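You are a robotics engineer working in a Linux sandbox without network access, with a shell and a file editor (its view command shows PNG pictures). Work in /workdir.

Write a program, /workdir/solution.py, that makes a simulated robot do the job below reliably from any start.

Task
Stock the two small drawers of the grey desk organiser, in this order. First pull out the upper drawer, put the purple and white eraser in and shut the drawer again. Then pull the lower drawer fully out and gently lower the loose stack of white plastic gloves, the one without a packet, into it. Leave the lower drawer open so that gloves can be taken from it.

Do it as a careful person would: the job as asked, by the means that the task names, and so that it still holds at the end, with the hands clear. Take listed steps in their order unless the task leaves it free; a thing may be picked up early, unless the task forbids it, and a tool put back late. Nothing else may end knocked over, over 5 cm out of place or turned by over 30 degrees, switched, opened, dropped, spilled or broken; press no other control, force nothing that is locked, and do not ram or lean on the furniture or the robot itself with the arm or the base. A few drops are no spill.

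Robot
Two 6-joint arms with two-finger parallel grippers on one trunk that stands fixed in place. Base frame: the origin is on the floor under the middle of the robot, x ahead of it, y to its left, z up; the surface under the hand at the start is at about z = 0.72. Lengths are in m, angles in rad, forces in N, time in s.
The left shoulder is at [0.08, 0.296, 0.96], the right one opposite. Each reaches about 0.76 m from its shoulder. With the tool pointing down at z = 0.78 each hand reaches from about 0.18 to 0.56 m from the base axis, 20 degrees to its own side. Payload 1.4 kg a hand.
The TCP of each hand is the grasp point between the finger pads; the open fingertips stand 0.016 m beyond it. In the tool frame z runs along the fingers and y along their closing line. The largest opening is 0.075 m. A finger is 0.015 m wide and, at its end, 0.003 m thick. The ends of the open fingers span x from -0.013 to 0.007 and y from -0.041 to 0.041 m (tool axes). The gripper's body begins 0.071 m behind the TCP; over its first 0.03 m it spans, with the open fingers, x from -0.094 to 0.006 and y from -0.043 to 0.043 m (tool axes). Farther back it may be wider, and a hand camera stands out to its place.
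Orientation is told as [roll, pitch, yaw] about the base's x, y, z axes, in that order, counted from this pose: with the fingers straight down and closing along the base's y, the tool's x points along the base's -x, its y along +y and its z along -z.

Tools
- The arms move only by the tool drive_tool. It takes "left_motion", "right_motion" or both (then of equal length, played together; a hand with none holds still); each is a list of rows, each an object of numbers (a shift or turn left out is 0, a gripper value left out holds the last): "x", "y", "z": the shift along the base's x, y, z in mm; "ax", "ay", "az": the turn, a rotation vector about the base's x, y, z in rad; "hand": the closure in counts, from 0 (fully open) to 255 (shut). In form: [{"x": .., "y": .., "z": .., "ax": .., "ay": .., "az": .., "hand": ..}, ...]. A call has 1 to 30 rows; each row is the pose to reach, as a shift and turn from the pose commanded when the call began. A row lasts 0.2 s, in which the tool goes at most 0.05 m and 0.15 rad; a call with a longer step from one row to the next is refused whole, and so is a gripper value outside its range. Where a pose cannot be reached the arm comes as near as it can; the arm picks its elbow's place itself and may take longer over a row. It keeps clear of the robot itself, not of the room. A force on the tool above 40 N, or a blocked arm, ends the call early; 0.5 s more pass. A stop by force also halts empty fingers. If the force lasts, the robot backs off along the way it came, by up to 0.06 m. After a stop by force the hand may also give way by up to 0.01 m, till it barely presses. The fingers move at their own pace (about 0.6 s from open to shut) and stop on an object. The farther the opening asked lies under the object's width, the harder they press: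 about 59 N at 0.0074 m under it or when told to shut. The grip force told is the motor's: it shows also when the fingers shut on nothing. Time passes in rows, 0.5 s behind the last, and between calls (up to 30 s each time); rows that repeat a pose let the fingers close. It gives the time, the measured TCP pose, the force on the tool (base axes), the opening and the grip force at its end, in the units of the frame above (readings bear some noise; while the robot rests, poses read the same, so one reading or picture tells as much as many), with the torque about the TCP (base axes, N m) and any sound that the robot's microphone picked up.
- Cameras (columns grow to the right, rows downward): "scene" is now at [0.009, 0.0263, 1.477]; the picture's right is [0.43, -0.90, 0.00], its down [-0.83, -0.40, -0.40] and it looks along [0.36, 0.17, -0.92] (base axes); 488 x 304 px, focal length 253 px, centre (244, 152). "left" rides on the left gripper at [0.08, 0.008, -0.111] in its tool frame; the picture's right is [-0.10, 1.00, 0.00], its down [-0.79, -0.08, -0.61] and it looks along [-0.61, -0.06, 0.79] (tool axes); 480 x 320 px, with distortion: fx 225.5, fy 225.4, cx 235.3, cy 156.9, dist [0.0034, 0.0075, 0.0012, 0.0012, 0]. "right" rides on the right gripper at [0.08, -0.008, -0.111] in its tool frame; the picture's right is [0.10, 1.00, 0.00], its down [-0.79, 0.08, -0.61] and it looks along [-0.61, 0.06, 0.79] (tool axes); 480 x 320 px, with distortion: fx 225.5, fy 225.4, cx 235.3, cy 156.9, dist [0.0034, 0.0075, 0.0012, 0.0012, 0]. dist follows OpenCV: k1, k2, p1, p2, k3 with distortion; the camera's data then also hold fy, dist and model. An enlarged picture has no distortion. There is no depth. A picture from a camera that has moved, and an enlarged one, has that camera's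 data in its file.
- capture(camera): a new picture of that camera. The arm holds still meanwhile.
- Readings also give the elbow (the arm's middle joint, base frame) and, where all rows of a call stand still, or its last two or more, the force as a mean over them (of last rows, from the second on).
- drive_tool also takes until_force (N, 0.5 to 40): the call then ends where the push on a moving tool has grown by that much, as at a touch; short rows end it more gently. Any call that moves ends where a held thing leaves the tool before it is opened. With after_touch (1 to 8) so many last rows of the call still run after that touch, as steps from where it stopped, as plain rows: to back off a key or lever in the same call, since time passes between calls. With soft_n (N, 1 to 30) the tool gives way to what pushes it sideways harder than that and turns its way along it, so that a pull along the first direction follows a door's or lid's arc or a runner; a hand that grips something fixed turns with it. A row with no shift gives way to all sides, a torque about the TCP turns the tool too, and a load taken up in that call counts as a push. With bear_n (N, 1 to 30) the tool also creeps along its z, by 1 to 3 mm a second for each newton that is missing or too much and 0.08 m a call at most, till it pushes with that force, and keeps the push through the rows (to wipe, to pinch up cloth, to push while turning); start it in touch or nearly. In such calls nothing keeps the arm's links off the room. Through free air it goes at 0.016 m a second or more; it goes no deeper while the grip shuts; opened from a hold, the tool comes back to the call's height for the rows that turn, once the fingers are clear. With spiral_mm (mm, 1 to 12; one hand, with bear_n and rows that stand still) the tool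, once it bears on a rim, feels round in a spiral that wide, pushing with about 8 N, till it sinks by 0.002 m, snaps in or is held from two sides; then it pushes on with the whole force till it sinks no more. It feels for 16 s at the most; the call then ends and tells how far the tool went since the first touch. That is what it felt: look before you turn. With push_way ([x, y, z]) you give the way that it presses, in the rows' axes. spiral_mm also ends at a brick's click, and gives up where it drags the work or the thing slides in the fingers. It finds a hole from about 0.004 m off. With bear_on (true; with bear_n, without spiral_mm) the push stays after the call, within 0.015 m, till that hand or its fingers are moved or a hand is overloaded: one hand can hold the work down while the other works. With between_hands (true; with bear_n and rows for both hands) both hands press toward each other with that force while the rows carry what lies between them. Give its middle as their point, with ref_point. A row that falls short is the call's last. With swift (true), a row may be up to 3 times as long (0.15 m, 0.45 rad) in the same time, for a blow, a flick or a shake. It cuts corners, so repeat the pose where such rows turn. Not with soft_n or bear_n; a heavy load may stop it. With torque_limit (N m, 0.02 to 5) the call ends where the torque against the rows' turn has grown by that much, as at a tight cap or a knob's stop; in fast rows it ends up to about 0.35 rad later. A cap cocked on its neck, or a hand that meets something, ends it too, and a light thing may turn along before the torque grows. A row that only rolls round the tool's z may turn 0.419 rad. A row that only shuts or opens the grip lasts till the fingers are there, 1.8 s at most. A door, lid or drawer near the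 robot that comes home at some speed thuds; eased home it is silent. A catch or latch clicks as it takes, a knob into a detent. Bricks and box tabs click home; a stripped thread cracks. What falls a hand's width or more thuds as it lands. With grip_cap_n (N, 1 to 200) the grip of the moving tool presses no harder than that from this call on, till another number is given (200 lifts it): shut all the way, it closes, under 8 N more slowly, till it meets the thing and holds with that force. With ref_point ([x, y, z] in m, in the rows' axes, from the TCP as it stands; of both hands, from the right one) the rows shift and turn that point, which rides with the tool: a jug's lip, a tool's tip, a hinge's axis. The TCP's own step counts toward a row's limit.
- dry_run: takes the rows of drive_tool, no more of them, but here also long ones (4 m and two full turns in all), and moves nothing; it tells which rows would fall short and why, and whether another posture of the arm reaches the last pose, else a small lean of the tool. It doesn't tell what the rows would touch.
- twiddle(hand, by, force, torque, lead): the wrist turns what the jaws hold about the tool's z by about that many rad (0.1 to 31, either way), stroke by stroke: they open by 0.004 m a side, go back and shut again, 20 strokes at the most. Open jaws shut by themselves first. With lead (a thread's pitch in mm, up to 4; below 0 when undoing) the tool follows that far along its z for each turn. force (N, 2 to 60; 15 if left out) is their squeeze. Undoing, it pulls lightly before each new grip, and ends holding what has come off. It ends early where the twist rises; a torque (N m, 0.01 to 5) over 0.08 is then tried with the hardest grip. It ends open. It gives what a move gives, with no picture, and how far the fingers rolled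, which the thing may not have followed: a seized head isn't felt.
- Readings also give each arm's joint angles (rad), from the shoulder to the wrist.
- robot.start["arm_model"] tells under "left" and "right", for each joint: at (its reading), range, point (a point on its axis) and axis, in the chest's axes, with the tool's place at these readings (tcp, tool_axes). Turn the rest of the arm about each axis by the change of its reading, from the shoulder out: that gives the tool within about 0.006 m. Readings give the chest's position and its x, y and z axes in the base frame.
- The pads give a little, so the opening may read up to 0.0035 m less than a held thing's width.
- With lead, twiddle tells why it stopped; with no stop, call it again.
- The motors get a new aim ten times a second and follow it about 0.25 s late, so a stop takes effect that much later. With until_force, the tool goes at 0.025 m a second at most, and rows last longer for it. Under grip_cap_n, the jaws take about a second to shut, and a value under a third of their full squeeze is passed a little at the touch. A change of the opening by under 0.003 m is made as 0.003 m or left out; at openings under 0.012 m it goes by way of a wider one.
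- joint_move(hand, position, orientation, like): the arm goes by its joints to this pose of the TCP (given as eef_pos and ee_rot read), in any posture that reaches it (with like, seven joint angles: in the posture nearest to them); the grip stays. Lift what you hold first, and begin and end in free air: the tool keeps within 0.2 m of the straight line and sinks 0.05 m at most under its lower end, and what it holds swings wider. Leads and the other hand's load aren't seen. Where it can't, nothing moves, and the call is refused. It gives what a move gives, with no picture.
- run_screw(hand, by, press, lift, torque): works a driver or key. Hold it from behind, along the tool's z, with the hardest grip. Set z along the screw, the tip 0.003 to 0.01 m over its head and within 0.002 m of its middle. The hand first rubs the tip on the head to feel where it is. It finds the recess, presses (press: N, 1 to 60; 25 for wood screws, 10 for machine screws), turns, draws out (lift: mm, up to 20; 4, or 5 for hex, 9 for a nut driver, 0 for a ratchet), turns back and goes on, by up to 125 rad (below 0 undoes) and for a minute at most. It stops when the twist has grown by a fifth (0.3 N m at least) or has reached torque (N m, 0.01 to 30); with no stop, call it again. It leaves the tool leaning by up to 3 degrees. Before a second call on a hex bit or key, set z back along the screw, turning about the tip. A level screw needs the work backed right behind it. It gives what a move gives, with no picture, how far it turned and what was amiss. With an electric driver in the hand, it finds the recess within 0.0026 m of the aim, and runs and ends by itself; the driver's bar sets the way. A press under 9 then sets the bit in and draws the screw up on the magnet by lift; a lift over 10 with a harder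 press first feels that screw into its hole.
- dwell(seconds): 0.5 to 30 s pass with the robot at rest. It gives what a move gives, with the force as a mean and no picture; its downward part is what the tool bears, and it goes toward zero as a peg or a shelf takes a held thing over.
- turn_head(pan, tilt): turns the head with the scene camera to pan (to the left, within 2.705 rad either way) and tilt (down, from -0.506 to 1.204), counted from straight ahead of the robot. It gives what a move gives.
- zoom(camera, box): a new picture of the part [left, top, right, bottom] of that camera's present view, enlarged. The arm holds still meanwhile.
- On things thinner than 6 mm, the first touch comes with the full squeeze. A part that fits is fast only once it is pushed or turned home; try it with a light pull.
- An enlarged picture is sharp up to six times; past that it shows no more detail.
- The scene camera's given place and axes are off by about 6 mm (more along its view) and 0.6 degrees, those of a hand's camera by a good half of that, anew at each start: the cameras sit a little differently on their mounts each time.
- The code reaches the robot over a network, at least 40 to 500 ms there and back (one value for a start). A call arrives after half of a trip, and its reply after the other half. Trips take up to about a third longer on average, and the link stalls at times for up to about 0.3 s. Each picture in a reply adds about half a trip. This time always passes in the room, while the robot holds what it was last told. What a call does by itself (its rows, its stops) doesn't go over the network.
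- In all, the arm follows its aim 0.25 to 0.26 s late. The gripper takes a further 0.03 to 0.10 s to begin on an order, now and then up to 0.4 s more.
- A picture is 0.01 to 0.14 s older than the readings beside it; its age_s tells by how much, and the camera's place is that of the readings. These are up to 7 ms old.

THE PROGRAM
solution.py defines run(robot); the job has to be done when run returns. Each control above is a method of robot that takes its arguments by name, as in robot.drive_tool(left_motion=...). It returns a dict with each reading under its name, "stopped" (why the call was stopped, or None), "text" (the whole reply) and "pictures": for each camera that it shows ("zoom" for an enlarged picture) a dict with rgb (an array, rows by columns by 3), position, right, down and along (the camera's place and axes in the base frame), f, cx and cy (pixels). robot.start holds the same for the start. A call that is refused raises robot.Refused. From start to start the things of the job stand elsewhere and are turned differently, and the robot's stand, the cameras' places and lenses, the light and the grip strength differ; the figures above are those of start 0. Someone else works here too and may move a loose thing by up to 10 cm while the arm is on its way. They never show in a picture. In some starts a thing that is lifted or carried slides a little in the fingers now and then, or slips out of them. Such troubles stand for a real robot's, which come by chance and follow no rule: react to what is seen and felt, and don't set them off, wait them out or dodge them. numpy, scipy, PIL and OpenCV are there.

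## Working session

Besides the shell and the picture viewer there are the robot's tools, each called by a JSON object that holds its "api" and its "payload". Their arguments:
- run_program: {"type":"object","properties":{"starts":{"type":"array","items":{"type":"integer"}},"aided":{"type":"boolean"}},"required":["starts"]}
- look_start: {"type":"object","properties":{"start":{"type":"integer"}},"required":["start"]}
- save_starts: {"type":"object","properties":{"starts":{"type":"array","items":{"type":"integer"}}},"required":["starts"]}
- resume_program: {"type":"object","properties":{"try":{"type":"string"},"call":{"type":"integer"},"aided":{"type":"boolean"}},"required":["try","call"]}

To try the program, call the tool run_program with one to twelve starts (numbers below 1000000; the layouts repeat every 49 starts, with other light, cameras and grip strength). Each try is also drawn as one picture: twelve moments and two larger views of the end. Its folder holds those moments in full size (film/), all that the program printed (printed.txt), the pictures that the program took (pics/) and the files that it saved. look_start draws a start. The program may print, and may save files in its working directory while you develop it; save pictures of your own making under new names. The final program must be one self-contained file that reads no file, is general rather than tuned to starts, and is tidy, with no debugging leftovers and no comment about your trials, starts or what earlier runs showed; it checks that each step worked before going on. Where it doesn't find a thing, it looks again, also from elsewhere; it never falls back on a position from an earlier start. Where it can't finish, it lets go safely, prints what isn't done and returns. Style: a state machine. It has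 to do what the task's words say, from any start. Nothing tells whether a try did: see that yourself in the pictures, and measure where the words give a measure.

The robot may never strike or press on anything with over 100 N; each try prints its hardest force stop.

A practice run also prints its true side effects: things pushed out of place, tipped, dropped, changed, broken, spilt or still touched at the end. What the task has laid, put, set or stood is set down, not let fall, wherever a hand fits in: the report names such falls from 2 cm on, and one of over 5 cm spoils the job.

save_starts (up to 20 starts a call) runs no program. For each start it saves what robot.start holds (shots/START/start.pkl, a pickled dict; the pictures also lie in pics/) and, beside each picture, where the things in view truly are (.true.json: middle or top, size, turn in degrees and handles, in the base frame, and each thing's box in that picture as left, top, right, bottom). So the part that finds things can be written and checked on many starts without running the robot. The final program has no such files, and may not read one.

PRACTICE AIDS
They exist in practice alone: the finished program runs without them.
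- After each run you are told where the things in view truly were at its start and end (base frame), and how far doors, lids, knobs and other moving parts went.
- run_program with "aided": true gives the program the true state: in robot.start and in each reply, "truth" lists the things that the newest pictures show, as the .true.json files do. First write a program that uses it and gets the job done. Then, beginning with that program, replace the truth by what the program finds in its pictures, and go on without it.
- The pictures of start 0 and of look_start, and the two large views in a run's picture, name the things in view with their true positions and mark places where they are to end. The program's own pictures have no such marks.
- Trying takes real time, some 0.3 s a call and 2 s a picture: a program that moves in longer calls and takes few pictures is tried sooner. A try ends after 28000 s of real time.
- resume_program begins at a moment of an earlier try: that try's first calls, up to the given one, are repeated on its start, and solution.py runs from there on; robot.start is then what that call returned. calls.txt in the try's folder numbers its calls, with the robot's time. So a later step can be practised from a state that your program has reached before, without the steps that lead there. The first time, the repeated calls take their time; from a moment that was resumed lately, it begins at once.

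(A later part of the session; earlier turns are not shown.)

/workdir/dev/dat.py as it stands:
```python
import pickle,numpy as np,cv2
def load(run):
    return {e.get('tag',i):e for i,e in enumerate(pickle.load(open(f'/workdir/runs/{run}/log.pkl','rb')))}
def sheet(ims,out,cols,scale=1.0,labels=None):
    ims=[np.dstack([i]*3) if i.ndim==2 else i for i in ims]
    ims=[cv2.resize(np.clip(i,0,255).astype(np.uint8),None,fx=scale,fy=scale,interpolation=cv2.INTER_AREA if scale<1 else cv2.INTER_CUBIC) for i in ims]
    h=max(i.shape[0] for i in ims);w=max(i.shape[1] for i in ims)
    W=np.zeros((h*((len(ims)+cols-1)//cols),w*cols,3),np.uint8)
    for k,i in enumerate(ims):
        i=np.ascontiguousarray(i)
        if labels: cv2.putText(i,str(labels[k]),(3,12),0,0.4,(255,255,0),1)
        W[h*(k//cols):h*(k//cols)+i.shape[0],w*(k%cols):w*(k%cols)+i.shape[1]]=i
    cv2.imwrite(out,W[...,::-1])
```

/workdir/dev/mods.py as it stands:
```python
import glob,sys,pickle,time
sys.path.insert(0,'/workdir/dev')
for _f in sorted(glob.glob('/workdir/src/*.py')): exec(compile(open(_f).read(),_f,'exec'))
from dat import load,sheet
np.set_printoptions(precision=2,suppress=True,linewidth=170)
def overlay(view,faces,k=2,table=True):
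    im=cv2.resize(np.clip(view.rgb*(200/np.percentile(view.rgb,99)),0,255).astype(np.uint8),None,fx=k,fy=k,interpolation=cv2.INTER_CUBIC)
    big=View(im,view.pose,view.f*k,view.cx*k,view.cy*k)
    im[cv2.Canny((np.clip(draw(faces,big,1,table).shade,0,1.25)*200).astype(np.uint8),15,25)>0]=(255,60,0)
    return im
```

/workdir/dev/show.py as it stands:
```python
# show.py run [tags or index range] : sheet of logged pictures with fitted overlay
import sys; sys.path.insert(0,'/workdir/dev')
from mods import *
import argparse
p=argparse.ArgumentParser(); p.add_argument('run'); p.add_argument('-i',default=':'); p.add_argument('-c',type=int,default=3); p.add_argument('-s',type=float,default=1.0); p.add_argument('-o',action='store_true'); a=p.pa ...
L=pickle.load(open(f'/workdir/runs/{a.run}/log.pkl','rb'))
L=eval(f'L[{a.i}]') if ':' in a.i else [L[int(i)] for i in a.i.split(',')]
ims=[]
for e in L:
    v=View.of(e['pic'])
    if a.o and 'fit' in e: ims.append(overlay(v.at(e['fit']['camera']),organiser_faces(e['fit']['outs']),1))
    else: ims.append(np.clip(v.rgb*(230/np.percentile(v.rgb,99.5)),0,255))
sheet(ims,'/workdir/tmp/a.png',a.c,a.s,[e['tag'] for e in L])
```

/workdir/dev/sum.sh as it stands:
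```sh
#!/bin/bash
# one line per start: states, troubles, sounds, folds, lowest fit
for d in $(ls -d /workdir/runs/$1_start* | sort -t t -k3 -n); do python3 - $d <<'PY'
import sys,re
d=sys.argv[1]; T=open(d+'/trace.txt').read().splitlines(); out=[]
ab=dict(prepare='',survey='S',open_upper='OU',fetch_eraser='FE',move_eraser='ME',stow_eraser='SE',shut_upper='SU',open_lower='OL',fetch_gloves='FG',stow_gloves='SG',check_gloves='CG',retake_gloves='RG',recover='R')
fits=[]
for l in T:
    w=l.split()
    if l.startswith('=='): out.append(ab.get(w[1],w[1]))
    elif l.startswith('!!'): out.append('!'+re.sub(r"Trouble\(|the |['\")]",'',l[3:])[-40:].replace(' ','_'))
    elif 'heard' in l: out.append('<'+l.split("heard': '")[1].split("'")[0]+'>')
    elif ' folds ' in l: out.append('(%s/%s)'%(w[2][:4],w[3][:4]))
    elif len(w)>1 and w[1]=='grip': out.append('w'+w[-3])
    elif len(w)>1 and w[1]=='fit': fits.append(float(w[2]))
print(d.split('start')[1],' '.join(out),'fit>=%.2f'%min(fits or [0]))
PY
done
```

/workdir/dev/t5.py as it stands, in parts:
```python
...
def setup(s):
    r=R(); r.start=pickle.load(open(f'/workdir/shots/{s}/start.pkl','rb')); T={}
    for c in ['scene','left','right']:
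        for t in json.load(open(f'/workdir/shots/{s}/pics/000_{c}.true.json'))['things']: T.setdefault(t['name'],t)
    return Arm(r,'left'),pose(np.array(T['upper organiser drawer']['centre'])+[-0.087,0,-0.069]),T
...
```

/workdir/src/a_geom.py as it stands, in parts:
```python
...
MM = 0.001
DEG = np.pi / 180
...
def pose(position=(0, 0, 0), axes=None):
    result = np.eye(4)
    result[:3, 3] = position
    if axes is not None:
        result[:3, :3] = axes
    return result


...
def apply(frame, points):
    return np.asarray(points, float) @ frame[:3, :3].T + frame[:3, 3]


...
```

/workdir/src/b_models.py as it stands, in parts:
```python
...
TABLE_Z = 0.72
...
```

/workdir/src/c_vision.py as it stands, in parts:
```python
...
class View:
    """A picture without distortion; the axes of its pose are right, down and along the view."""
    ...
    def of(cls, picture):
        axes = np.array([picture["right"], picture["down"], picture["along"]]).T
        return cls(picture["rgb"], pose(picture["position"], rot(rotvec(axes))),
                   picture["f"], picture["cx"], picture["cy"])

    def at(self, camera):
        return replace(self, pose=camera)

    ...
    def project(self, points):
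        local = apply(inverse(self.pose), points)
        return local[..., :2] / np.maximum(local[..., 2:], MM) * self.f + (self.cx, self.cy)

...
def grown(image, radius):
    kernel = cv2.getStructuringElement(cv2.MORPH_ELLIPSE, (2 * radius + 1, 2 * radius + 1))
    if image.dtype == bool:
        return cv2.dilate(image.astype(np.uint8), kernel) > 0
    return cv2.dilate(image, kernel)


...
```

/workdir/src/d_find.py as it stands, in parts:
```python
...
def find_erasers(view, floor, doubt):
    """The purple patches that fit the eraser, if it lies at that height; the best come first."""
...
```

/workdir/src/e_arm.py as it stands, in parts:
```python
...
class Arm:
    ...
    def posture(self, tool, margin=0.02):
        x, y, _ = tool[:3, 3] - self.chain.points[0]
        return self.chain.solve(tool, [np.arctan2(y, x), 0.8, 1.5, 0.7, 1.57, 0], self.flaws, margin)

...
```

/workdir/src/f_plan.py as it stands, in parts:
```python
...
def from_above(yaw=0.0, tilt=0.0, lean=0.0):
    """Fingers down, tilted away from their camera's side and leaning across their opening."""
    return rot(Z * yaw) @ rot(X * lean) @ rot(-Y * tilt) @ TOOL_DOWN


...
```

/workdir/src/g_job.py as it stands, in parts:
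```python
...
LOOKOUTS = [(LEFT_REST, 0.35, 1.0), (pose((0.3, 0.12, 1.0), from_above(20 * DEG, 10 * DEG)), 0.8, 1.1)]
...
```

{"api": "run_program", "payload": {"starts": [2,3,5,6,9,10,18,22,25,27,29,44], "aided": true}}

```text
start 2: the program ran to its end; ended at 232 s after 90 calls; force stops 0; side effects: none; picture: runs/018_start2/film.png
truly, at the start (base frame, m): upper organiser drawer middle [0.695, 0.188, 0.789], slid to 0.0 (shut 0.0, open 0.145); eraser middle [0.454, 0.311, 0.726], turned 24.0 degrees; lower organiser drawer middle [0.695, 0.188, 0.739], slid to 0.0 (shut 0.0, open 0.145); loose stack of plastic gloves middle [0.453, -0.021, 0.723], its own corners [[0.386, -0.078, 0.722], [0.518, -0.081, 0.723], [0.509, 0.059, 0.723], [0.378, 0.039, 0.722]], 100% lying open
truly, at the end (base frame, m): upper organiser drawer middle [0.694, 0.19, 0.789], slid to 0.0001 (shut 0.0, open 0.145); eraser middle [0.67, 0.19, 0.786], turned -1.0 degrees; upper drawer top [0.695, 0.189, 0.778], turned -91.0 degrees; lower organiser drawer middle [0.549, 0.192, 0.739], slid to 0.145 (shut 0.0, open 0.145); loose stack of plastic gloves middle [0.535, 0.191, 0.741], its own corners [[0.465, 0.163, 0.731], [0.558, 0.148, 0.766], [0.579, 0.236, 0.733], [0.481, 0.238, 0.756]], 77% lying open; lower drawer top [0.55, 0.192, 0.728], turned -91.0 degrees
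truly, parts that move: upper organiser drawer slides from 0 (shut) to 145 (open) mm: 0 at the start, 0 to 141.8 on the way, 0.1 at the end; lower organiser drawer slides from 0 (shut) to 145 (open) mm: 0 at the start, 0 to 145 on the way, 145 at the end
Done: the eraser is in the shut upper drawer and the gloves are in the open lower one.

start 3: the program ran to its end; ended at 201 s after 88 calls; force stops 0; side effects: none; picture: runs/018_start3/film.png
truly, at the start (base frame, m): upper organiser drawer middle [0.695, 0.238, 0.789], slid to 0.0 (shut 0.0, open 0.145); eraser middle [0.489, 0.5, 0.726], turned -8.0 degrees; lower organiser drawer middle [0.695, 0.238, 0.739], slid to 0.0 (shut 0.0, open 0.145); loose stack of plastic gloves middle [0.453, 0.029, 0.723], its own corners [[0.386, -0.028, 0.722], [0.519, -0.03, 0.723], [0.509, 0.109, 0.723], [0.378, 0.089, 0.722]], 100% lying open; lower drawer top [0.696, 0.238, 0.728], turned -90.0 degrees; pen middle [0.638, -0.365, 0.725], turned -84.0 degrees; pen middle [0.668, -0.36, 0.725], turned -94.0 degrees; marker pen middle [0.703, -0.37, 0.729], turned -87.0 degrees; glue stick middle [0.75, -0.322, 0.768], turned -70.0 degrees; antiseptic tube middle [0.8, -0.405, 0.776], turned -120.0 degrees
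truly, at the end (base frame, m): upper organiser drawer middle [0.694, 0.239, 0.789], slid to 0.0003 (shut 0.0, open 0.145); eraser middle [0.668, 0.239, 0.786], turned 0.0 degrees; upper drawer top [0.695, 0.239, 0.778], turned -91.0 degrees; lower organiser drawer middle [0.549, 0.241, 0.739], slid to 0.145 (shut 0.0, open 0.145); loose stack of plastic gloves middle [0.537, 0.244, 0.74], its own corners [[0.478, 0.197, 0.732], [0.589, 0.196, 0.731], [0.582, 0.269, 0.731], [0.477, 0.274, 0.731]], 79% lying open; lower drawer top [0.55, 0.241, 0.728], turned -91.0 degrees
truly, parts that move: upper organiser drawer slides from 0 (shut) to 145 (open) mm: 0 at the start, 0 to 141 on the way, 0.3 at the end; lower organiser drawer slides from 0 (shut) to 145 (open) mm: 0 at the start, 0 to 145 on the way, 145 at the end
Done: the eraser is in the shut upper drawer and the gloves are in the open lower one.

start 5: the program ran to its end; ended at 226 s after 90 calls; force stops 0; side effects: none; picture: runs/018_start5/film.png
truly, at the start (base frame, m): upper organiser drawer middle [0.695, 0.188, 0.789], slid to 0.0 (shut 0.0, open 0.145); eraser middle [0.459, 0.4, 0.726], turned -137.0 degrees; lower organiser drawer middle [0.695, 0.188, 0.739], slid to 0.0 (shut 0.0, open 0.145); loose stack of plastic gloves middle [0.453, -0.021, 0.723], its own corners [[0.386, -0.078, 0.722], [0.518, -0.081, 0.723], [0.509, 0.059, 0.723], [0.378, 0.039, 0.722]], 100% lying open
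truly, at the end (base frame, m): upper organiser drawer middle [0.693, 0.19, 0.789], slid to 0.0 (shut 0.0, open 0.145); eraser middle [0.672, 0.19, 0.786], turned 179.0 degrees; upper drawer top [0.694, 0.19, 0.778], turned -91.0 degrees; lower organiser drawer middle [0.548, 0.194, 0.739], slid to 0.145 (shut 0.0, open 0.145); loose stack of plastic gloves middle [0.536, 0.192, 0.74], its own corners [[0.476, 0.151, 0.731], [0.583, 0.149, 0.731], [0.579, 0.238, 0.733], [0.475, 0.24, 0.737]], 80% lying open; lower drawer top [0.549, 0.194, 0.728], turned -91.0 degrees
truly, parts that move: upper organiser drawer slides from 0 (shut) to 145 (open) mm: 0 at the start, 0 to 140.4 on the way, 0 at the end; lower organiser drawer slides from 0 (shut) to 145 (open) mm: 0 at the start, 0 to 145 on the way, 145 at the end
Done: the eraser is in the shut upper drawer and the gloves are in the open lower one.

start 6: the program ran to its end; ended at 207 s after 99 calls; force stops 0; side effects: none; picture: runs/018_start6/film.png
truly, at the start (base frame, m): upper organiser drawer middle [0.695, 0.238, 0.789], slid to 0.0 (shut 0.0, open 0.145); eraser middle [0.536, 0.391, 0.726], turned 152.0 degrees; lower organiser drawer middle [0.695, 0.238, 0.739], slid to 0.0 (shut 0.0, open 0.145); loose stack of plastic gloves middle [0.453, 0.029, 0.723], its own corners [[0.386, -0.028, 0.722], [0.519, -0.03, 0.723], [0.509, 0.109, 0.723], [0.378, 0.089, 0.722]], 100% lying open; pen middle [0.638, -0.365, 0.725], turned -84.0 degrees; pen middle [0.668, -0.36, 0.725], turned -94.0 degrees; marker pen middle [0.703, -0.37, 0.729], turned -87.0 degrees; glue stick middle [0.75, -0.322, 0.768], turned -70.0 degrees; antiseptic tube middle [0.8, -0.405, 0.776],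 turned -120.0 degrees
truly, at the end (base frame, m): upper organiser drawer middle [0.697, 0.24, 0.789], slid to 0.0 (shut 0.0, open 0.145); eraser middle [0.676, 0.24, 0.786], turned 178.0 degrees; lower organiser drawer middle [0.552, 0.245, 0.739], slid to 0.145 (shut 0.0, open 0.145); loose stack of plastic gloves middle [0.541, 0.243, 0.74], its own corners [[0.501, 0.221, 0.731], [0.598, 0.2, 0.734], [0.579, 0.266, 0.731], [0.474, 0.287, 0.731]], 83% lying open; lower drawer top [0.553, 0.245, 0.728], turned -92.0 degrees
truly, parts that move: upper organiser drawer slides from 0 (shut) to 145 (open) mm: 0 at the start, 0 to 140.5 on the way, 0 at the end; lower organiser drawer slides from 0 (shut) to 145 (open) mm: 0 at the start, 0 to 145 on the way, 145 at the end
Done: the eraser is in the shut upper drawer and the gloves are in the open lower one.

start 9: the program ran to its end; ended at 222 s after 86 calls; force stops 0; side effects: none; picture: runs/018_start9/film.png
truly, at the start (base frame, m): upper organiser drawer middle [0.695, 0.138, 0.789], slid to 0.0 (shut 0.0, open 0.145); eraser middle [0.673, 0.246, 0.726], turned -62.0 degrees; lower organiser drawer middle [0.695, 0.138, 0.739], slid to 0.0 (shut 0.0, open 0.145); loose stack of plastic gloves middle [0.453, -0.071, 0.723], its own corners [[0.386, -0.128, 0.722], [0.518, -0.131, 0.723], [0.509, 0.009, 0.723], [0.378, -0.011, 0.722]], 100% lying open
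truly, at the end (base frame, m): upper organiser drawer middle [0.695, 0.138, 0.789], slid to 0.0 (shut 0.0, open 0.145); eraser middle [0.673, 0.246, 0.726], turned -62.0 degrees; lower organiser drawer middle [0.695, 0.138, 0.739], slid to 0.0 (shut 0.0, open 0.145); loose stack of plastic gloves middle [0.453, -0.071, 0.723], its own corners [[0.386, -0.128, 0.722], [0.518, -0.131, 0.723], [0.509, 0.009, 0.723], [0.378, -0.011, 0.722]], 100% lying open
truly, parts that move: upper organiser drawer slides from 0 (shut) to 145 (open) mm: 0 at the start, 0 to 0 on the way, 0 at the end; lower organiser drawer slides from 0 (shut) to 145 (open) mm: 0 at the start, 0 to 0 on the way, 0 at the end
Trouble while picking up the eraser: the eraser lies out of reach.
Trouble while looking over the table: the hand was stopped: out of reach.
Trouble while picking up the eraser: the eraser lies out of reach.
Trouble while looking over the table: the hand was stopped: out of reach.
Trouble while picking up the eraser: the eraser lies out of reach.
Trouble while looking over the table: the hand was stopped: out of reach.
Trouble while picking up the eraser: the eraser lies out of reach.
Trouble while looking over the table: the hand was stopped: out of reach.
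Not done: the eraser is not in the upper drawer; the lower drawer is not fully out; the gloves are not wholly in the lower drawer.

start 10: the program ran to its end; ended at 208 s after 89 calls; force stops 0; side effects: none; picture: runs/018_start10/film.png
truly, at the start (base frame, m): upper organiser drawer middle [0.695, 0.238, 0.789], slid to 0.0 (shut 0.0, open 0.145); eraser middle [0.378, 0.22, 0.726], turned 56.0 degrees; lower organiser drawer middle [0.695, 0.238, 0.739], slid to 0.0 (shut 0.0, open 0.145); loose stack of plastic gloves middle [0.453, 0.029, 0.723], its own corners [[0.386, -0.028, 0.722], [0.519, -0.03, 0.723], [0.509, 0.109, 0.723], [0.378, 0.089, 0.722]], 100% lying open; pen middle [0.638, -0.365, 0.725], turned -84.0 degrees; pen middle [0.668, -0.36, 0.725], turned -94.0 degrees; marker pen middle [0.703, -0.37, 0.729], turned -87.0 degrees; glue stick middle [0.75, -0.322, 0.768], turned -70.0 degrees; antiseptic tube middle [0.8, -0.405, 0.776], turned -120.0 degrees
truly, at the end (base frame, m): upper organiser drawer middle [0.699, 0.24, 0.789], slid to 0.0 (shut 0.0, open 0.145); eraser middle [0.678, 0.242, 0.786], turned -2.0 degrees; lower organiser drawer middle [0.554, 0.243, 0.739], slid to 0.145 (shut 0.0, open 0.145); loose stack of plastic gloves middle [0.547, 0.242, 0.74], its own corners [[0.488, 0.2, 0.731], [0.604, 0.198, 0.731], [0.598, 0.286, 0.732], [0.484, 0.29, 0.731]], 83% lying open; lower drawer top [0.555, 0.243, 0.728], turned -91.0 degrees
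truly, parts that move: upper organiser drawer slides from 0 (shut) to 145 (open) mm: 0 at the start, 0 to 140.4 on the way, 0 at the end; lower organiser drawer slides from 0 (shut) to 145 (open) mm: 0 at the start, 0 to 145 on the way, 145 at the end
Done: the eraser is in the shut upper drawer and the gloves are in the open lower one.

start 18: the program ran to its end; ended at 210 s after 91 calls; force stops 0; side effects: none; picture: runs/018_start18/film.png
truly, at the start (base frame, m): upper organiser drawer middle [0.695, 0.138, 0.789], slid to 0.0 (shut 0.0, open 0.145); eraser middle [0.624, 0.392, 0.726], turned -42.0 degrees; lower organiser drawer middle [0.695, 0.138, 0.739], slid to 0.0 (shut 0.0, open 0.145); loose stack of plastic gloves middle [0.453, -0.071, 0.723], its own corners [[0.386, -0.128, 0.722], [0.518, -0.131, 0.723], [0.509, 0.009, 0.723], [0.378, -0.011, 0.722]], 100% lying open
truly, at the end (base frame, m): upper organiser drawer middle [0.696, 0.14, 0.789], slid to 0.0 (shut 0.0, open 0.145); eraser middle [0.673, 0.14, 0.786], turned -2.0 degrees; lower organiser drawer middle [0.551, 0.145, 0.739], slid to 0.145 (shut 0.0, open 0.145); loose stack of plastic gloves middle [0.537, 0.144, 0.742], its own corners [[0.505, 0.105, 0.731], [0.577, 0.099, 0.731], [0.579, 0.189, 0.733], [0.474, 0.192, 0.739]], 78% lying open; lower drawer top [0.552, 0.145, 0.728], turned -92.0 degrees
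truly, parts that move: upper organiser drawer slides from 0 (shut) to 145 (open) mm: 0 at the start, 0 to 141.3 on the way, 0 at the end; lower organiser drawer slides from 0 (shut) to 145 (open) mm: 0 at the start, 0 to 145 on the way, 145 at the end
Done: the eraser is in the shut upper drawer and the gloves are in the open lower one.

start 22: the program ran to its end; ended at 215 s after 89 calls; force stops 0; side effects: none; picture: runs/018_start22/film.png
truly, at the start (base frame, m): upper organiser drawer middle [0.695, 0.188, 0.789], slid to 0.0 (shut 0.0, open 0.145); eraser middle [0.348, 0.255, 0.726], turned -114.0 degrees; lower organiser drawer middle [0.695, 0.188, 0.739], slid to 0.0 (shut 0.0, open 0.145); loose stack of plastic gloves middle [0.453, -0.021, 0.723], its own corners [[0.386, -0.078, 0.722], [0.518, -0.081, 0.723], [0.509, 0.059, 0.723], [0.378, 0.039, 0.722]], 100% lying open
truly, at the end (base frame, m): upper organiser drawer middle [0.692, 0.189, 0.789], slid to 0.0 (shut 0.0, open 0.145); eraser middle [0.656, 0.188, 0.786], turned 180.0 degrees; lower organiser drawer middle [0.547, 0.19, 0.739], slid to 0.145 (shut 0.0, open 0.145); loose stack of plastic gloves middle [0.533, 0.191, 0.742], its own corners [[0.469, 0.169, 0.733], [0.579, 0.145, 0.731], [0.564, 0.235, 0.731], [0.467, 0.235, 0.731]], 75% lying open; lower drawer top [0.548, 0.19, 0.728], turned -91.0 degrees
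truly, parts that move: upper organiser drawer slides from 0 (shut) to 145 (open) mm: 0 at the start, 0 to 141.3 on the way, 0 at the end; lower organiser drawer slides from 0 (shut) to 145 (open) mm: 0 at the start, 0 to 145 on the way, 145 at the end
Done: the eraser is in the shut upper drawer and the gloves are in the open lower one.

start 25: the program ran to its end; ended at 243 s after 103 calls; force stops 0; side effects: none; picture: runs/018_start25/film.png
truly, at the start (base frame, m): upper organiser drawer middle [0.695, 0.188, 0.789], slid to 0.0 (shut 0.0, open 0.145); eraser middle [0.298, 0.251, 0.726], turned -104.0 degrees; lower organiser drawer middle [0.695, 0.188, 0.739], slid to 0.0 (shut 0.0, open 0.145); loose stack of plastic gloves middle [0.453, -0.021, 0.723], its own corners [[0.386, -0.078, 0.722], [0.518, -0.081, 0.723], [0.509, 0.059, 0.723], [0.378, 0.039, 0.722]], 100% lying open
truly, at the end (base frame, m): upper organiser drawer middle [0.69, 0.189, 0.789], slid to 0.0 (shut 0.0, open 0.145); eraser middle [0.67, 0.193, 0.786], turned 1.0 degrees; lower organiser drawer middle [0.545, 0.189, 0.739], slid to 0.145 (shut 0.0, open 0.145); loose stack of plastic gloves middle [0.533, 0.186, 0.741], its own corners [[0.472, 0.147, 0.732], [0.588, 0.144, 0.732], [0.551, 0.233, 0.734], [0.468, 0.233, 0.731]], 80% lying open; lower drawer top [0.546, 0.189, 0.728], turned -90.0 degrees
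truly, parts that move: upper organiser drawer slides from 0 (shut) to 145 (open) mm: 0 at the start, 0 to 139.9 on the way, 0 at the end; lower organiser drawer slides from 0 (shut) to 145 (open) mm: 0 at the start, 0 to 145 on the way, 145 at the end
Trouble while picking up the eraser: the eraser is no longer where it was.
Done: the eraser is in the shut upper drawer and the gloves are in the open lower one.

start 27: the program ran to its end; ended at 215 s after 89 calls; force stops 0; side effects: none; picture: runs/018_start27/film.png
truly, at the start (base frame, m): upper organiser drawer middle [0.645, 0.188, 0.789], slid to 0.0 (shut 0.0, open 0.145); eraser middle [0.276, 0.482, 0.726], turned 38.0 degrees; lower organiser drawer middle [0.645, 0.188, 0.739], slid to 0.0 (shut 0.0, open 0.145); loose stack of plastic gloves middle [0.403, -0.021, 0.723], its own corners [[0.336, -0.078, 0.722], [0.469, -0.08, 0.723], [0.459, 0.059, 0.723], [0.328, 0.039, 0.722]], 100% lying open; pen middle [0.588, -0.415, 0.725], turned -84.0 degrees; pen middle [0.618, -0.41, 0.725], turned -94.0 degrees; marker pen middle [0.653, -0.42, 0.729], turned -87.0 degrees; glue stick middle [0.7, -0.372, 0.768], turned -70.0 degrees; antiseptic tube middle [0.75, -0.455, 0.776], turned -120.0 degrees; lid middle [0.81, -0.445, 0.81], turned -130.0 degrees
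truly, at the end (base frame, m): upper organiser drawer middle [0.643, 0.189, 0.789], slid to 0.0 (shut 0.0, open 0.145); eraser middle [0.619, 0.19, 0.786], turned 0.0 degrees; lower organiser drawer middle [0.498, 0.192, 0.739], slid to 0.145 (shut 0.0, open 0.145); loose stack of plastic gloves middle [0.486, 0.194, 0.742], its own corners [[0.422, 0.155, 0.732], [0.526, 0.146, 0.731], [0.531, 0.236, 0.731], [0.439, 0.237, 0.772]], 75% lying open; lower drawer top [0.499, 0.192, 0.728], turned -91.0 degrees; packet of large gloves middle [0.511, 0.592, 0.723], its own corners [[0.397, 0.5, 0.721], [0.513, 0.505, 0.72], [0.513, 0.68, 0.72], [0.399, 0.684, 0.726]], 75% lying open
truly, parts that move: upper organiser drawer slides from 0 (shut) to 145 (open) mm: 0 at the start, 0 to 140.7 on the way, 0 at the end; lower organiser drawer slides from 0 (shut) to 145 (open) mm: 0 at the start, 0 to 145 on the way, 145 at the end
Done: the eraser is in the shut upper drawer and the gloves are in the open lower one.

start 29: the program ran to its end; ended at 210 s after 91 calls; force stops 0; side effects: none; picture: runs/018_start29/film.png
truly, at the start (base frame, m): upper organiser drawer middle [0.695, 0.188, 0.789], slid to 0.0 (shut 0.0, open 0.145); eraser middle [0.285, 0.281, 0.726], turned 175.0 degrees; lower organiser drawer middle [0.695, 0.188, 0.739], slid to 0.0 (shut 0.0, open 0.145); loose stack of plastic gloves middle [0.453, -0.021, 0.723], its own corners [[0.386, -0.078, 0.722], [0.518, -0.081, 0.723], [0.509, 0.059, 0.723], [0.378, 0.039, 0.722]], 100% lying open
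truly, at the end (base frame, m): upper organiser drawer middle [0.695, 0.19, 0.789], slid to 0.0 (shut 0.0, open 0.145); eraser middle [0.678, 0.191, 0.786], turned 178.0 degrees; lower organiser drawer middle [0.55, 0.194, 0.739], slid to 0.145 (shut 0.0, open 0.145); loose stack of plastic gloves middle [0.538, 0.193, 0.74], its own corners [[0.475, 0.151, 0.731], [0.597, 0.148, 0.736], [0.58, 0.236, 0.731], [0.488, 0.24, 0.731]], 81% lying open; lower drawer top [0.551, 0.194, 0.728], turned -92.0 degrees
truly, parts that move: upper organiser drawer slides from 0 (shut) to 145 (open) mm: 0 at the start, 0 to 141.3 on the way, 0 at the end; lower organiser drawer slides from 0 (shut) to 145 (open) mm: 0 at the start, 0 to 145 on the way, 145 at the end
Done: the eraser is in the shut upper drawer and the gloves are in the open lower one.

start 44: the program ran to its end; ended at 236 s after 107 calls; force stops 0; side effects: none; picture: runs/018_start44/film.png
truly, at the start (base frame, m): upper organiser drawer middle [0.695, 0.188, 0.789], slid to 0.0 (shut 0.0, open 0.145); eraser middle [0.445, 0.306, 0.726], turned 94.0 degrees; lower organiser drawer middle [0.695, 0.188, 0.739], slid to 0.0 (shut 0.0, open 0.145); loose stack of plastic gloves middle [0.453, -0.021, 0.723], its own corners [[0.386, -0.078, 0.722], [0.518, -0.081, 0.723], [0.509, 0.059, 0.723], [0.378, 0.039, 0.722]], 100% lying open
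truly, at the end (base frame, m): upper organiser drawer middle [0.694, 0.19, 0.789], slid to 0.0 (shut 0.0, open 0.145); eraser middle [0.673, 0.19, 0.786], turned -2.0 degrees; lower organiser drawer middle [0.549, 0.194, 0.739], slid to 0.145 (shut 0.0, open 0.145); loose stack of plastic gloves middle [0.541, 0.194, 0.742], its own corners [[0.487, 0.151, 0.731], [0.593, 0.148, 0.731], [0.59, 0.237, 0.732], [0.488, 0.24, 0.76]], 78% lying open; lower drawer top [0.55, 0.194, 0.728], turned -92.0 degrees; packet of large gloves middle [0.561, 0.592, 0.723], its own corners [[0.448, 0.499, 0.721], [0.563, 0.505, 0.72], [0.563, 0.68, 0.72], [0.449, 0.684, 0.726]], 75% lying open
truly, parts that move: upper organiser drawer slides from 0 (shut) to 145 (open) mm: 0 at the start, 0 to 141.8 on the way, 0 at the end; lower organiser drawer slides from 0 (shut) to 145 (open) mm: 0 at the start, 0 to 145 on the way, 145 at the end
Trouble while picking up the eraser: the eraser is no longer where it was.
Done: the eraser is in the shut upper drawer and the gloves are in the open lower one.
```

```bash
cd /workdir; dev/sum.sh 018
```

```text
2  S OU w3.1 FE w21.3 SE SU OL w4.2 FG w11.1 SG CG (0.26/0.00) fit>=0.60
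3  S OU w3.2 FE w21.3 SE SU OL w3.4 FG w9.5 SG CG (0.33/0.00) fit>=0.57
5  S OU w3.3 FE w21.5 SE SU OL w3.3 FG w9.6 SG CG (0.32/0.00) fit>=0.57
6  S OU w2.7 FE FE FE w21.2 SE SU OL w4.2 FG w7.1 SG CG (0.28/0.00) fit>=0.60
9  S FE FE FE !eraser_lies_out_of_reach R S !hand_was_stopped:_out_of_reach R S FE FE FE !eraser_lies_out_of_reach R S !hand_was_stopped:_out_of_reach R S FE FE FE !eraser_lies_out_of_reach R S !hand_was_stopped:_out_of_reach R S FE FE FE !eraser_lies_out_of_reach R S !hand_was_stopped:_out_of_reach R S fit>=0.61
10  S OU w3.1 FE w21.1 SE SU OL w4.7 FG w9.4 SG CG (0.33/0.00) fit>=0.58
18  S OU w3.3 FE w21.1 SE SU OL w3.6 FG w10.2 SG CG (0.27/0.00) fit>=0.59
22  S OU w3.2 FE w21.4 SE SU <thud> OL w3.2 FG w9.6 SG CG (0.31/0.00) fit>=0.58
25  S OU w3.0 FE !eraser_is_no_longer_where_it_was R S FE w21.5 SE SU OL w3.3 FG w9.6 SG CG (0.33/0.00) fit>=0.58
27  S OU w2.8 FE w21.4 SE SU OL w3.7 FG w9.7 SG CG (0.33/0.01) fit>=0.57
29  S OU w3.1 FE w21.4 SE SU <thud> OL w3.4 FG w7.5 SG CG (0.20/0.00) fit>=0.57
44  S OU w3.2 FE FE !eraser_is_no_longer_where_it_was R S FE w21.3 SE SU OL w3.9 FG w9.5 SG CG (0.32/0.00) fit>=0.56
```

```bash
cd /workdir; sed -n '1,26p' runs/018_start9/trace.txt | cut -c1-170; echo; grep -A8 "== fetch_eraser" runs/018_start6/trace.txt | cut -c1-120 | head -12;  grep -A8 "== fetch_eraser" runs/017_start26/trace.txt | cut -c1-120 | head -12; grep erasers runs/018_start6/trace.txt runs/017_start26/trace.txt | head -0; python3 dev/show.py 018_start9 -i 1:7 -c 3 -s 0.9 && echo ok
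```

```text
== prepare call 0 t 0.0
== survey call 1 t 3.7
5 gloves ([-156.0, -202.0, 4.0], 4, 'a 182 cut 0.00')
5 erasers [([68, 108, 0], 119, 22, 'mis 0.9')]
6 erasers [([68, 108, 0], 119, 22, 'mis 0.6')]
9 fit 0.61 corr [-9. -4.  6.] 3.6° tip [-159.1   -2.4  220.8] outs [0. 0.] 0.0 0.0 1.2s
== fetch_eraser call 9 t 16.8
11 erasers [([72, 83, 0], 125, 22, 'mis 2.8')]
== fetch_eraser call 12 t 28.9
15 erasers [([74, 104, 0], 118, 22, 'mis 0.5')]
== fetch_eraser call 16 t 46.0
!! Trouble('the eraser lies out of reach')
== recover call 16 t 46.0
18 release [ 48.6 103.6  90.6] -> [ 48.6 103.6  90.7] w 38.1 tilt 20
== survey call 19 t 54.1
  call 20 drive_tool None {'left hand out of reach, approached as far as the arm can': 'row 25 (row 25: joint 4 at its end (1 is at the shoulder); short by 0.005 m and 0.
!! Trouble('the hand was stopped: out of reach')
== recover call 20 t 60.0
22 release [-390.5  406.3  287.9] -> [-390.5  406.4  288. ] w 38.1 tilt 0
== survey call 22 t 62.4
26 gloves ([-156.0, -202.0, 4.0], 4, 'a 182 cut 0.00')
26 erasers [([68, 108, 0], 119, 22, 'mis 0.9')]
27 erasers [([68, 108, 0], 119, 22, 'mis 0.7')]
== fetch_eraser call 27 t 65.1
30 erasers [([72, 79, 0], 124, 22, 'mis 2.7')]
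== fetch_eraser call 31 t 79.6

== fetch_eraser call 24 t 44.0
28 erasers [([-79, 156, 0], 154, 22, 'mis 0.5')]
30 erasers [([-65, 143, 0], 157, 22, 'mis 3.4')]
== fetch_eraser call 31 t 58.7
33 erasers [([-79, 154, 0], 154, 22, 'mis 0.6')]
== fetch_eraser call 34 t 61.4
36 erasers [([-79, 156, 0], 154, 22, 'mis 0.5')]
38 erasers [([-81, 155, 0], 154, 22, 'mis 0.4')]
40 touch_down [-79.6 155.9   9.8] -> [-79.6 156.3   5.6] w 43.7 tilt 22
41 grip [-79.6 156.3   5.6] -> [-76.5 157.1   5.7] w 21.2 tilt 22
== stow_eraser call 42 t 73.4
44 fit 0.61 corr [ 1. -0. -3.] 0.7° tip [-76.5  -1.4 135.7] outs [140.7   0. ] 0.1405 0.0001 1.2s
== fetch_eraser call 9 t 14.1
11 erasers [([-38, 89, 0], 162, 22, 'mis 0.4')]
13 erasers [([40, 65, 0], -109, 22, 'mis 2.7')]
== fetch_eraser call 14 t 24.8
18 erasers [([-36, 89, 0], 162, 22, 'mis 0.2')]
== fetch_eraser call 19 t 37.3
23 erasers [([-38, 89, 0], 162, 22, 'mis 0.3')]
25 erasers [([-42, 88, 0], 162, 22, 'mis 0.3')]
27 touch_down [-40.5  87.3  10.7] -> [-41.   87.6   5.6] w 44.0 tilt 38
28 grip [-41.   87.6   5.6] -> [-36.7  85.6   6.2] w 21.1 tilt 39
== move_eraser call 29 t 58.5
32 touch_down [-141.1  170.5   13.7] -> [-135.9  171.2    6.5] w 21.1 tilt 39
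ok
```

View /workdir/tmp/a.png

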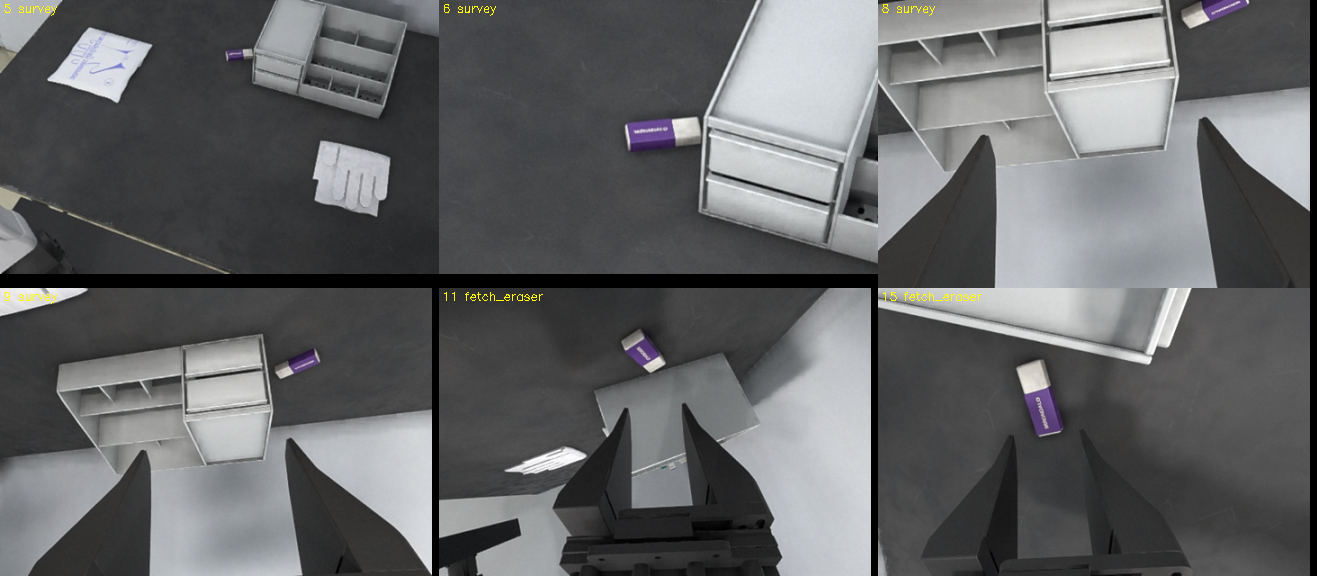

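```bash
cd /workdir; cat > dev/g2.py <<'EOF'
from t5 import *
ims=[];lab=[]
for run,tags in (('018_start6',('28 ','30 ')),('017_start26',('11 ','13 ')),('018_start9',('11 ',)),('018_start44',('27 ','28 ','26 ','29 ','30 '))):
    for e in pickle.load(open(f'/workdir/runs/{run}/log.pkl','rb')):
        if e['tag'].startswith(tags) and 'view' in e:
            v=View.of(e['pic']).at(e['view']); im=np.clip(v.rgb*(230/np.percentile(v.rgb,99.5)),0,255).astype(np.uint8).copy()
            for x in e['erasers']:
                for p in v.project(apply(x['pose'],list(product((-.031,.031),(-x['width']/2,x['width']/2),(0,x['height']))))): cv2.circle(im,tuple(map(int,p)),2,(255,60,0),-1)
            ims.append(im); lab.append(run[9:]+':'+e['tag'][:3]+' h%d'%((v.pose[2,3]-.72)/MM))
sheet(ims[:6],'/workdir/tmp/a.png',3,0.8,lab[:6])
a,O,T=setup(9)
print(a.chain.low,a.chain.high)
for r,_,_ in LOOKOUTS: print(a.posture(r))
print(a.posture(pose((0.22,0.55,1.02),from_above(55*DEG,15*DEG))))
EOF
cd dev; python3 g2.py
```

```text
[-2.58 -1.54  0.45 -1.54  0.03 -2.06] [3.02 2.06 3.05 1.54 3.11 2.06]
(array([-1.05,  0.24,  1.4 ,  1.5 ,  1.57, -0.09]), 5.05227282788885e-06)
(array([0.6 , 0.11, 1.61, 1.32, 1.71, 0.95]), 7.64075605688495e-10)
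(array([-1.  ,  0.03,  1.62,  1.23,  1.56, -0.04]), 5.640277261590396e-07)
```

View /workdir/tmp/a.png

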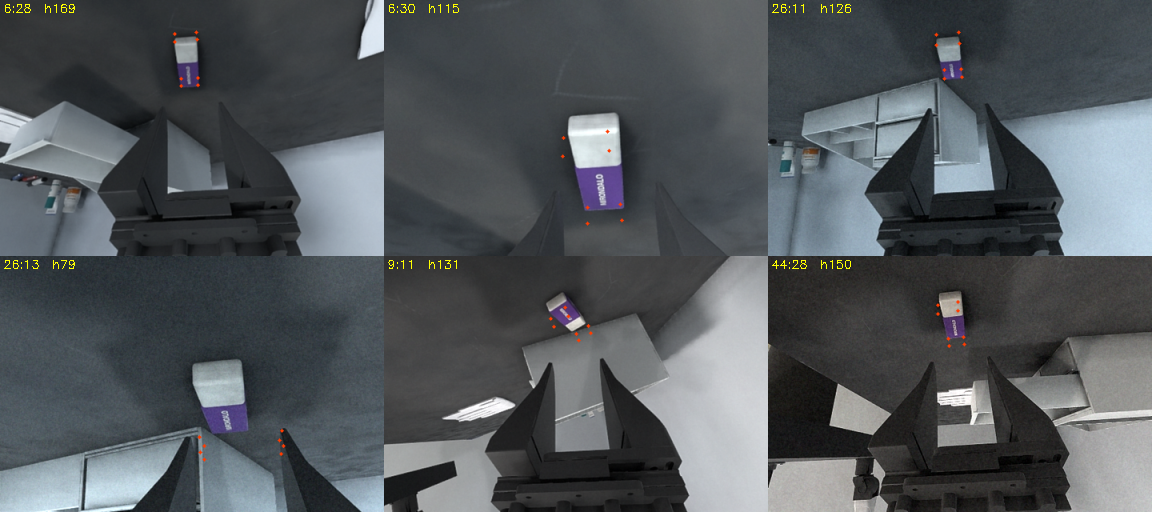

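```bash
cd /workdir; cat > dev/g3.py <<'EOF'
from mods import *
ims=[];lab=[]
_ls=least_squares
def least_squares(f,x0,**k):
    r=_ls(f,x0,**k); print('   w',k['args'][0],'cost %.1f lift %.1f yaw %.0f nfev %d'%(r.cost,r.x[2]/MM,r.x[3]/DEG,r.nfev)); return r
_fe=fit_eraser
def fit_eraser(view,patch,floor,doubt):
    r,c=np.nonzero(patch); im=np.clip(view.rgb*(230/np.percentile(view.rgb,99.5)),0,255).astype(np.uint8).copy(); im[patch&grown(~patch,1)]=(0,255,0)
    y,x=int(r.mean()),int(c.mean()); ims.append(cv2.resize(cv2.getRectSubPix(im,(110,110),(x,y)),None,fx=3,fy=3,interpolation=cv2.INTER_NEAREST)); lab.append('')
    return _fe(view,patch,floor,doubt)
for run,tags in (('018_start6',('30 ',)),('017_start26',('13 ',)),('018_start9',('11 ',)),('018_start44',('28 ',))):
    for e in pickle.load(open(f'/workdir/runs/{run}/log.pkl','rb')):
        if e['tag'].startswith(tags) and 'view' in e:
            print(run); find_erasers(View.of(e['pic']).at(e['view']),TABLE_Z,4*MM)
sheet(ims,'/workdir/tmp/a.png',4,1,lab)
EOF
cd dev; python3 g3.py
```

```text
018_start6
017_start26
018_start9
018_start44Traceback (most recent call last):
  File "/workdir/dev/g3.py", line 15, in <module>
    sheet(ims,'/workdir/tmp/a.png',4,1,lab)
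    ~~~~~^^^^^^^^^^^^^^^^^^^^^^^^^^^^^^^^^^
  File "/workdir/dev/dat.py", line 7, in sheet
    h=max(i.shape[0] for i in ims);w=max(i.shape[1] for i in ims)
ValueError: max() iterable argument is empty
```

View /workdir/tmp/a.png

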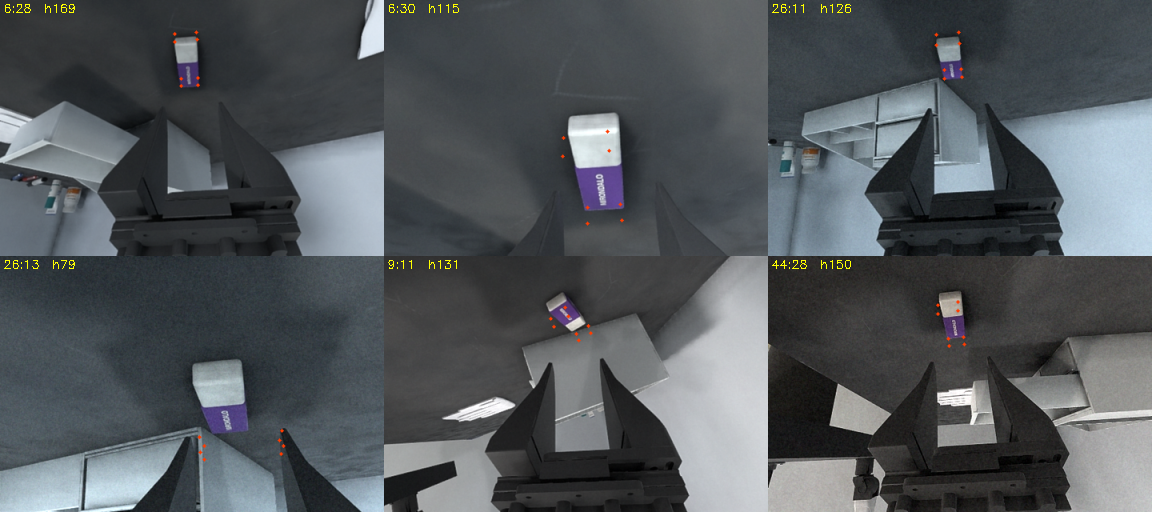

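```bash
cd /workdir/dev; sed -i 's/^for run,tags/import mods; mods.least_squares=least_squares; mods.fit_eraser=fit_eraser\nfor run,tags/' g3.py; python3 g3.py
```

```text
018_start6
   w 0.021500000000000002 cost 48.4 lift 7.0 yaw 157 nfev 5
   w 0.021500000000000002 cost 57.4 lift 23.4 yaw 243 nfev 25
   w 0.012 cost 80.8 lift 28.8 yaw 217 nfev 22
   w 0.012 cost 66.4 lift 30.5 yaw 241 nfev 25
017_start26
   w 0.021500000000000002 cost 49.0 lift 9.4 yaw 173 nfev 8
   w 0.021500000000000002 cost 30.2 lift 24.2 yaw 251 nfev 10
   w 0.012 cost 54.3 lift 34.9 yaw 251 nfev 25
   w 0.012 cost 54.3 lift 34.9 yaw 251 nfev 25
018_start9
   w 0.021500000000000002 cost 32.7 lift 15.0 yaw 125 nfev 7
   w 0.021500000000000002 cost 50.8 lift 27.5 yaw 208 nfev 18
   w 0.012 cost 75.8 lift 27.0 yaw 149 nfev 11
   w 0.012 cost 76.8 lift 35.2 yaw 205 nfev 25
018_start44
   w 0.021500000000000002 cost 25.0 lift 9.0 yaw 97 nfev 5
   w 0.021500000000000002 cost 44.9 lift 23.3 yaw 182 nfev 25
   w 0.012 cost 71.5 lift 20.5 yaw 128 nfev 14
   w 0.012 cost 56.4 lift 28.3 yaw 182 nfev 25
```

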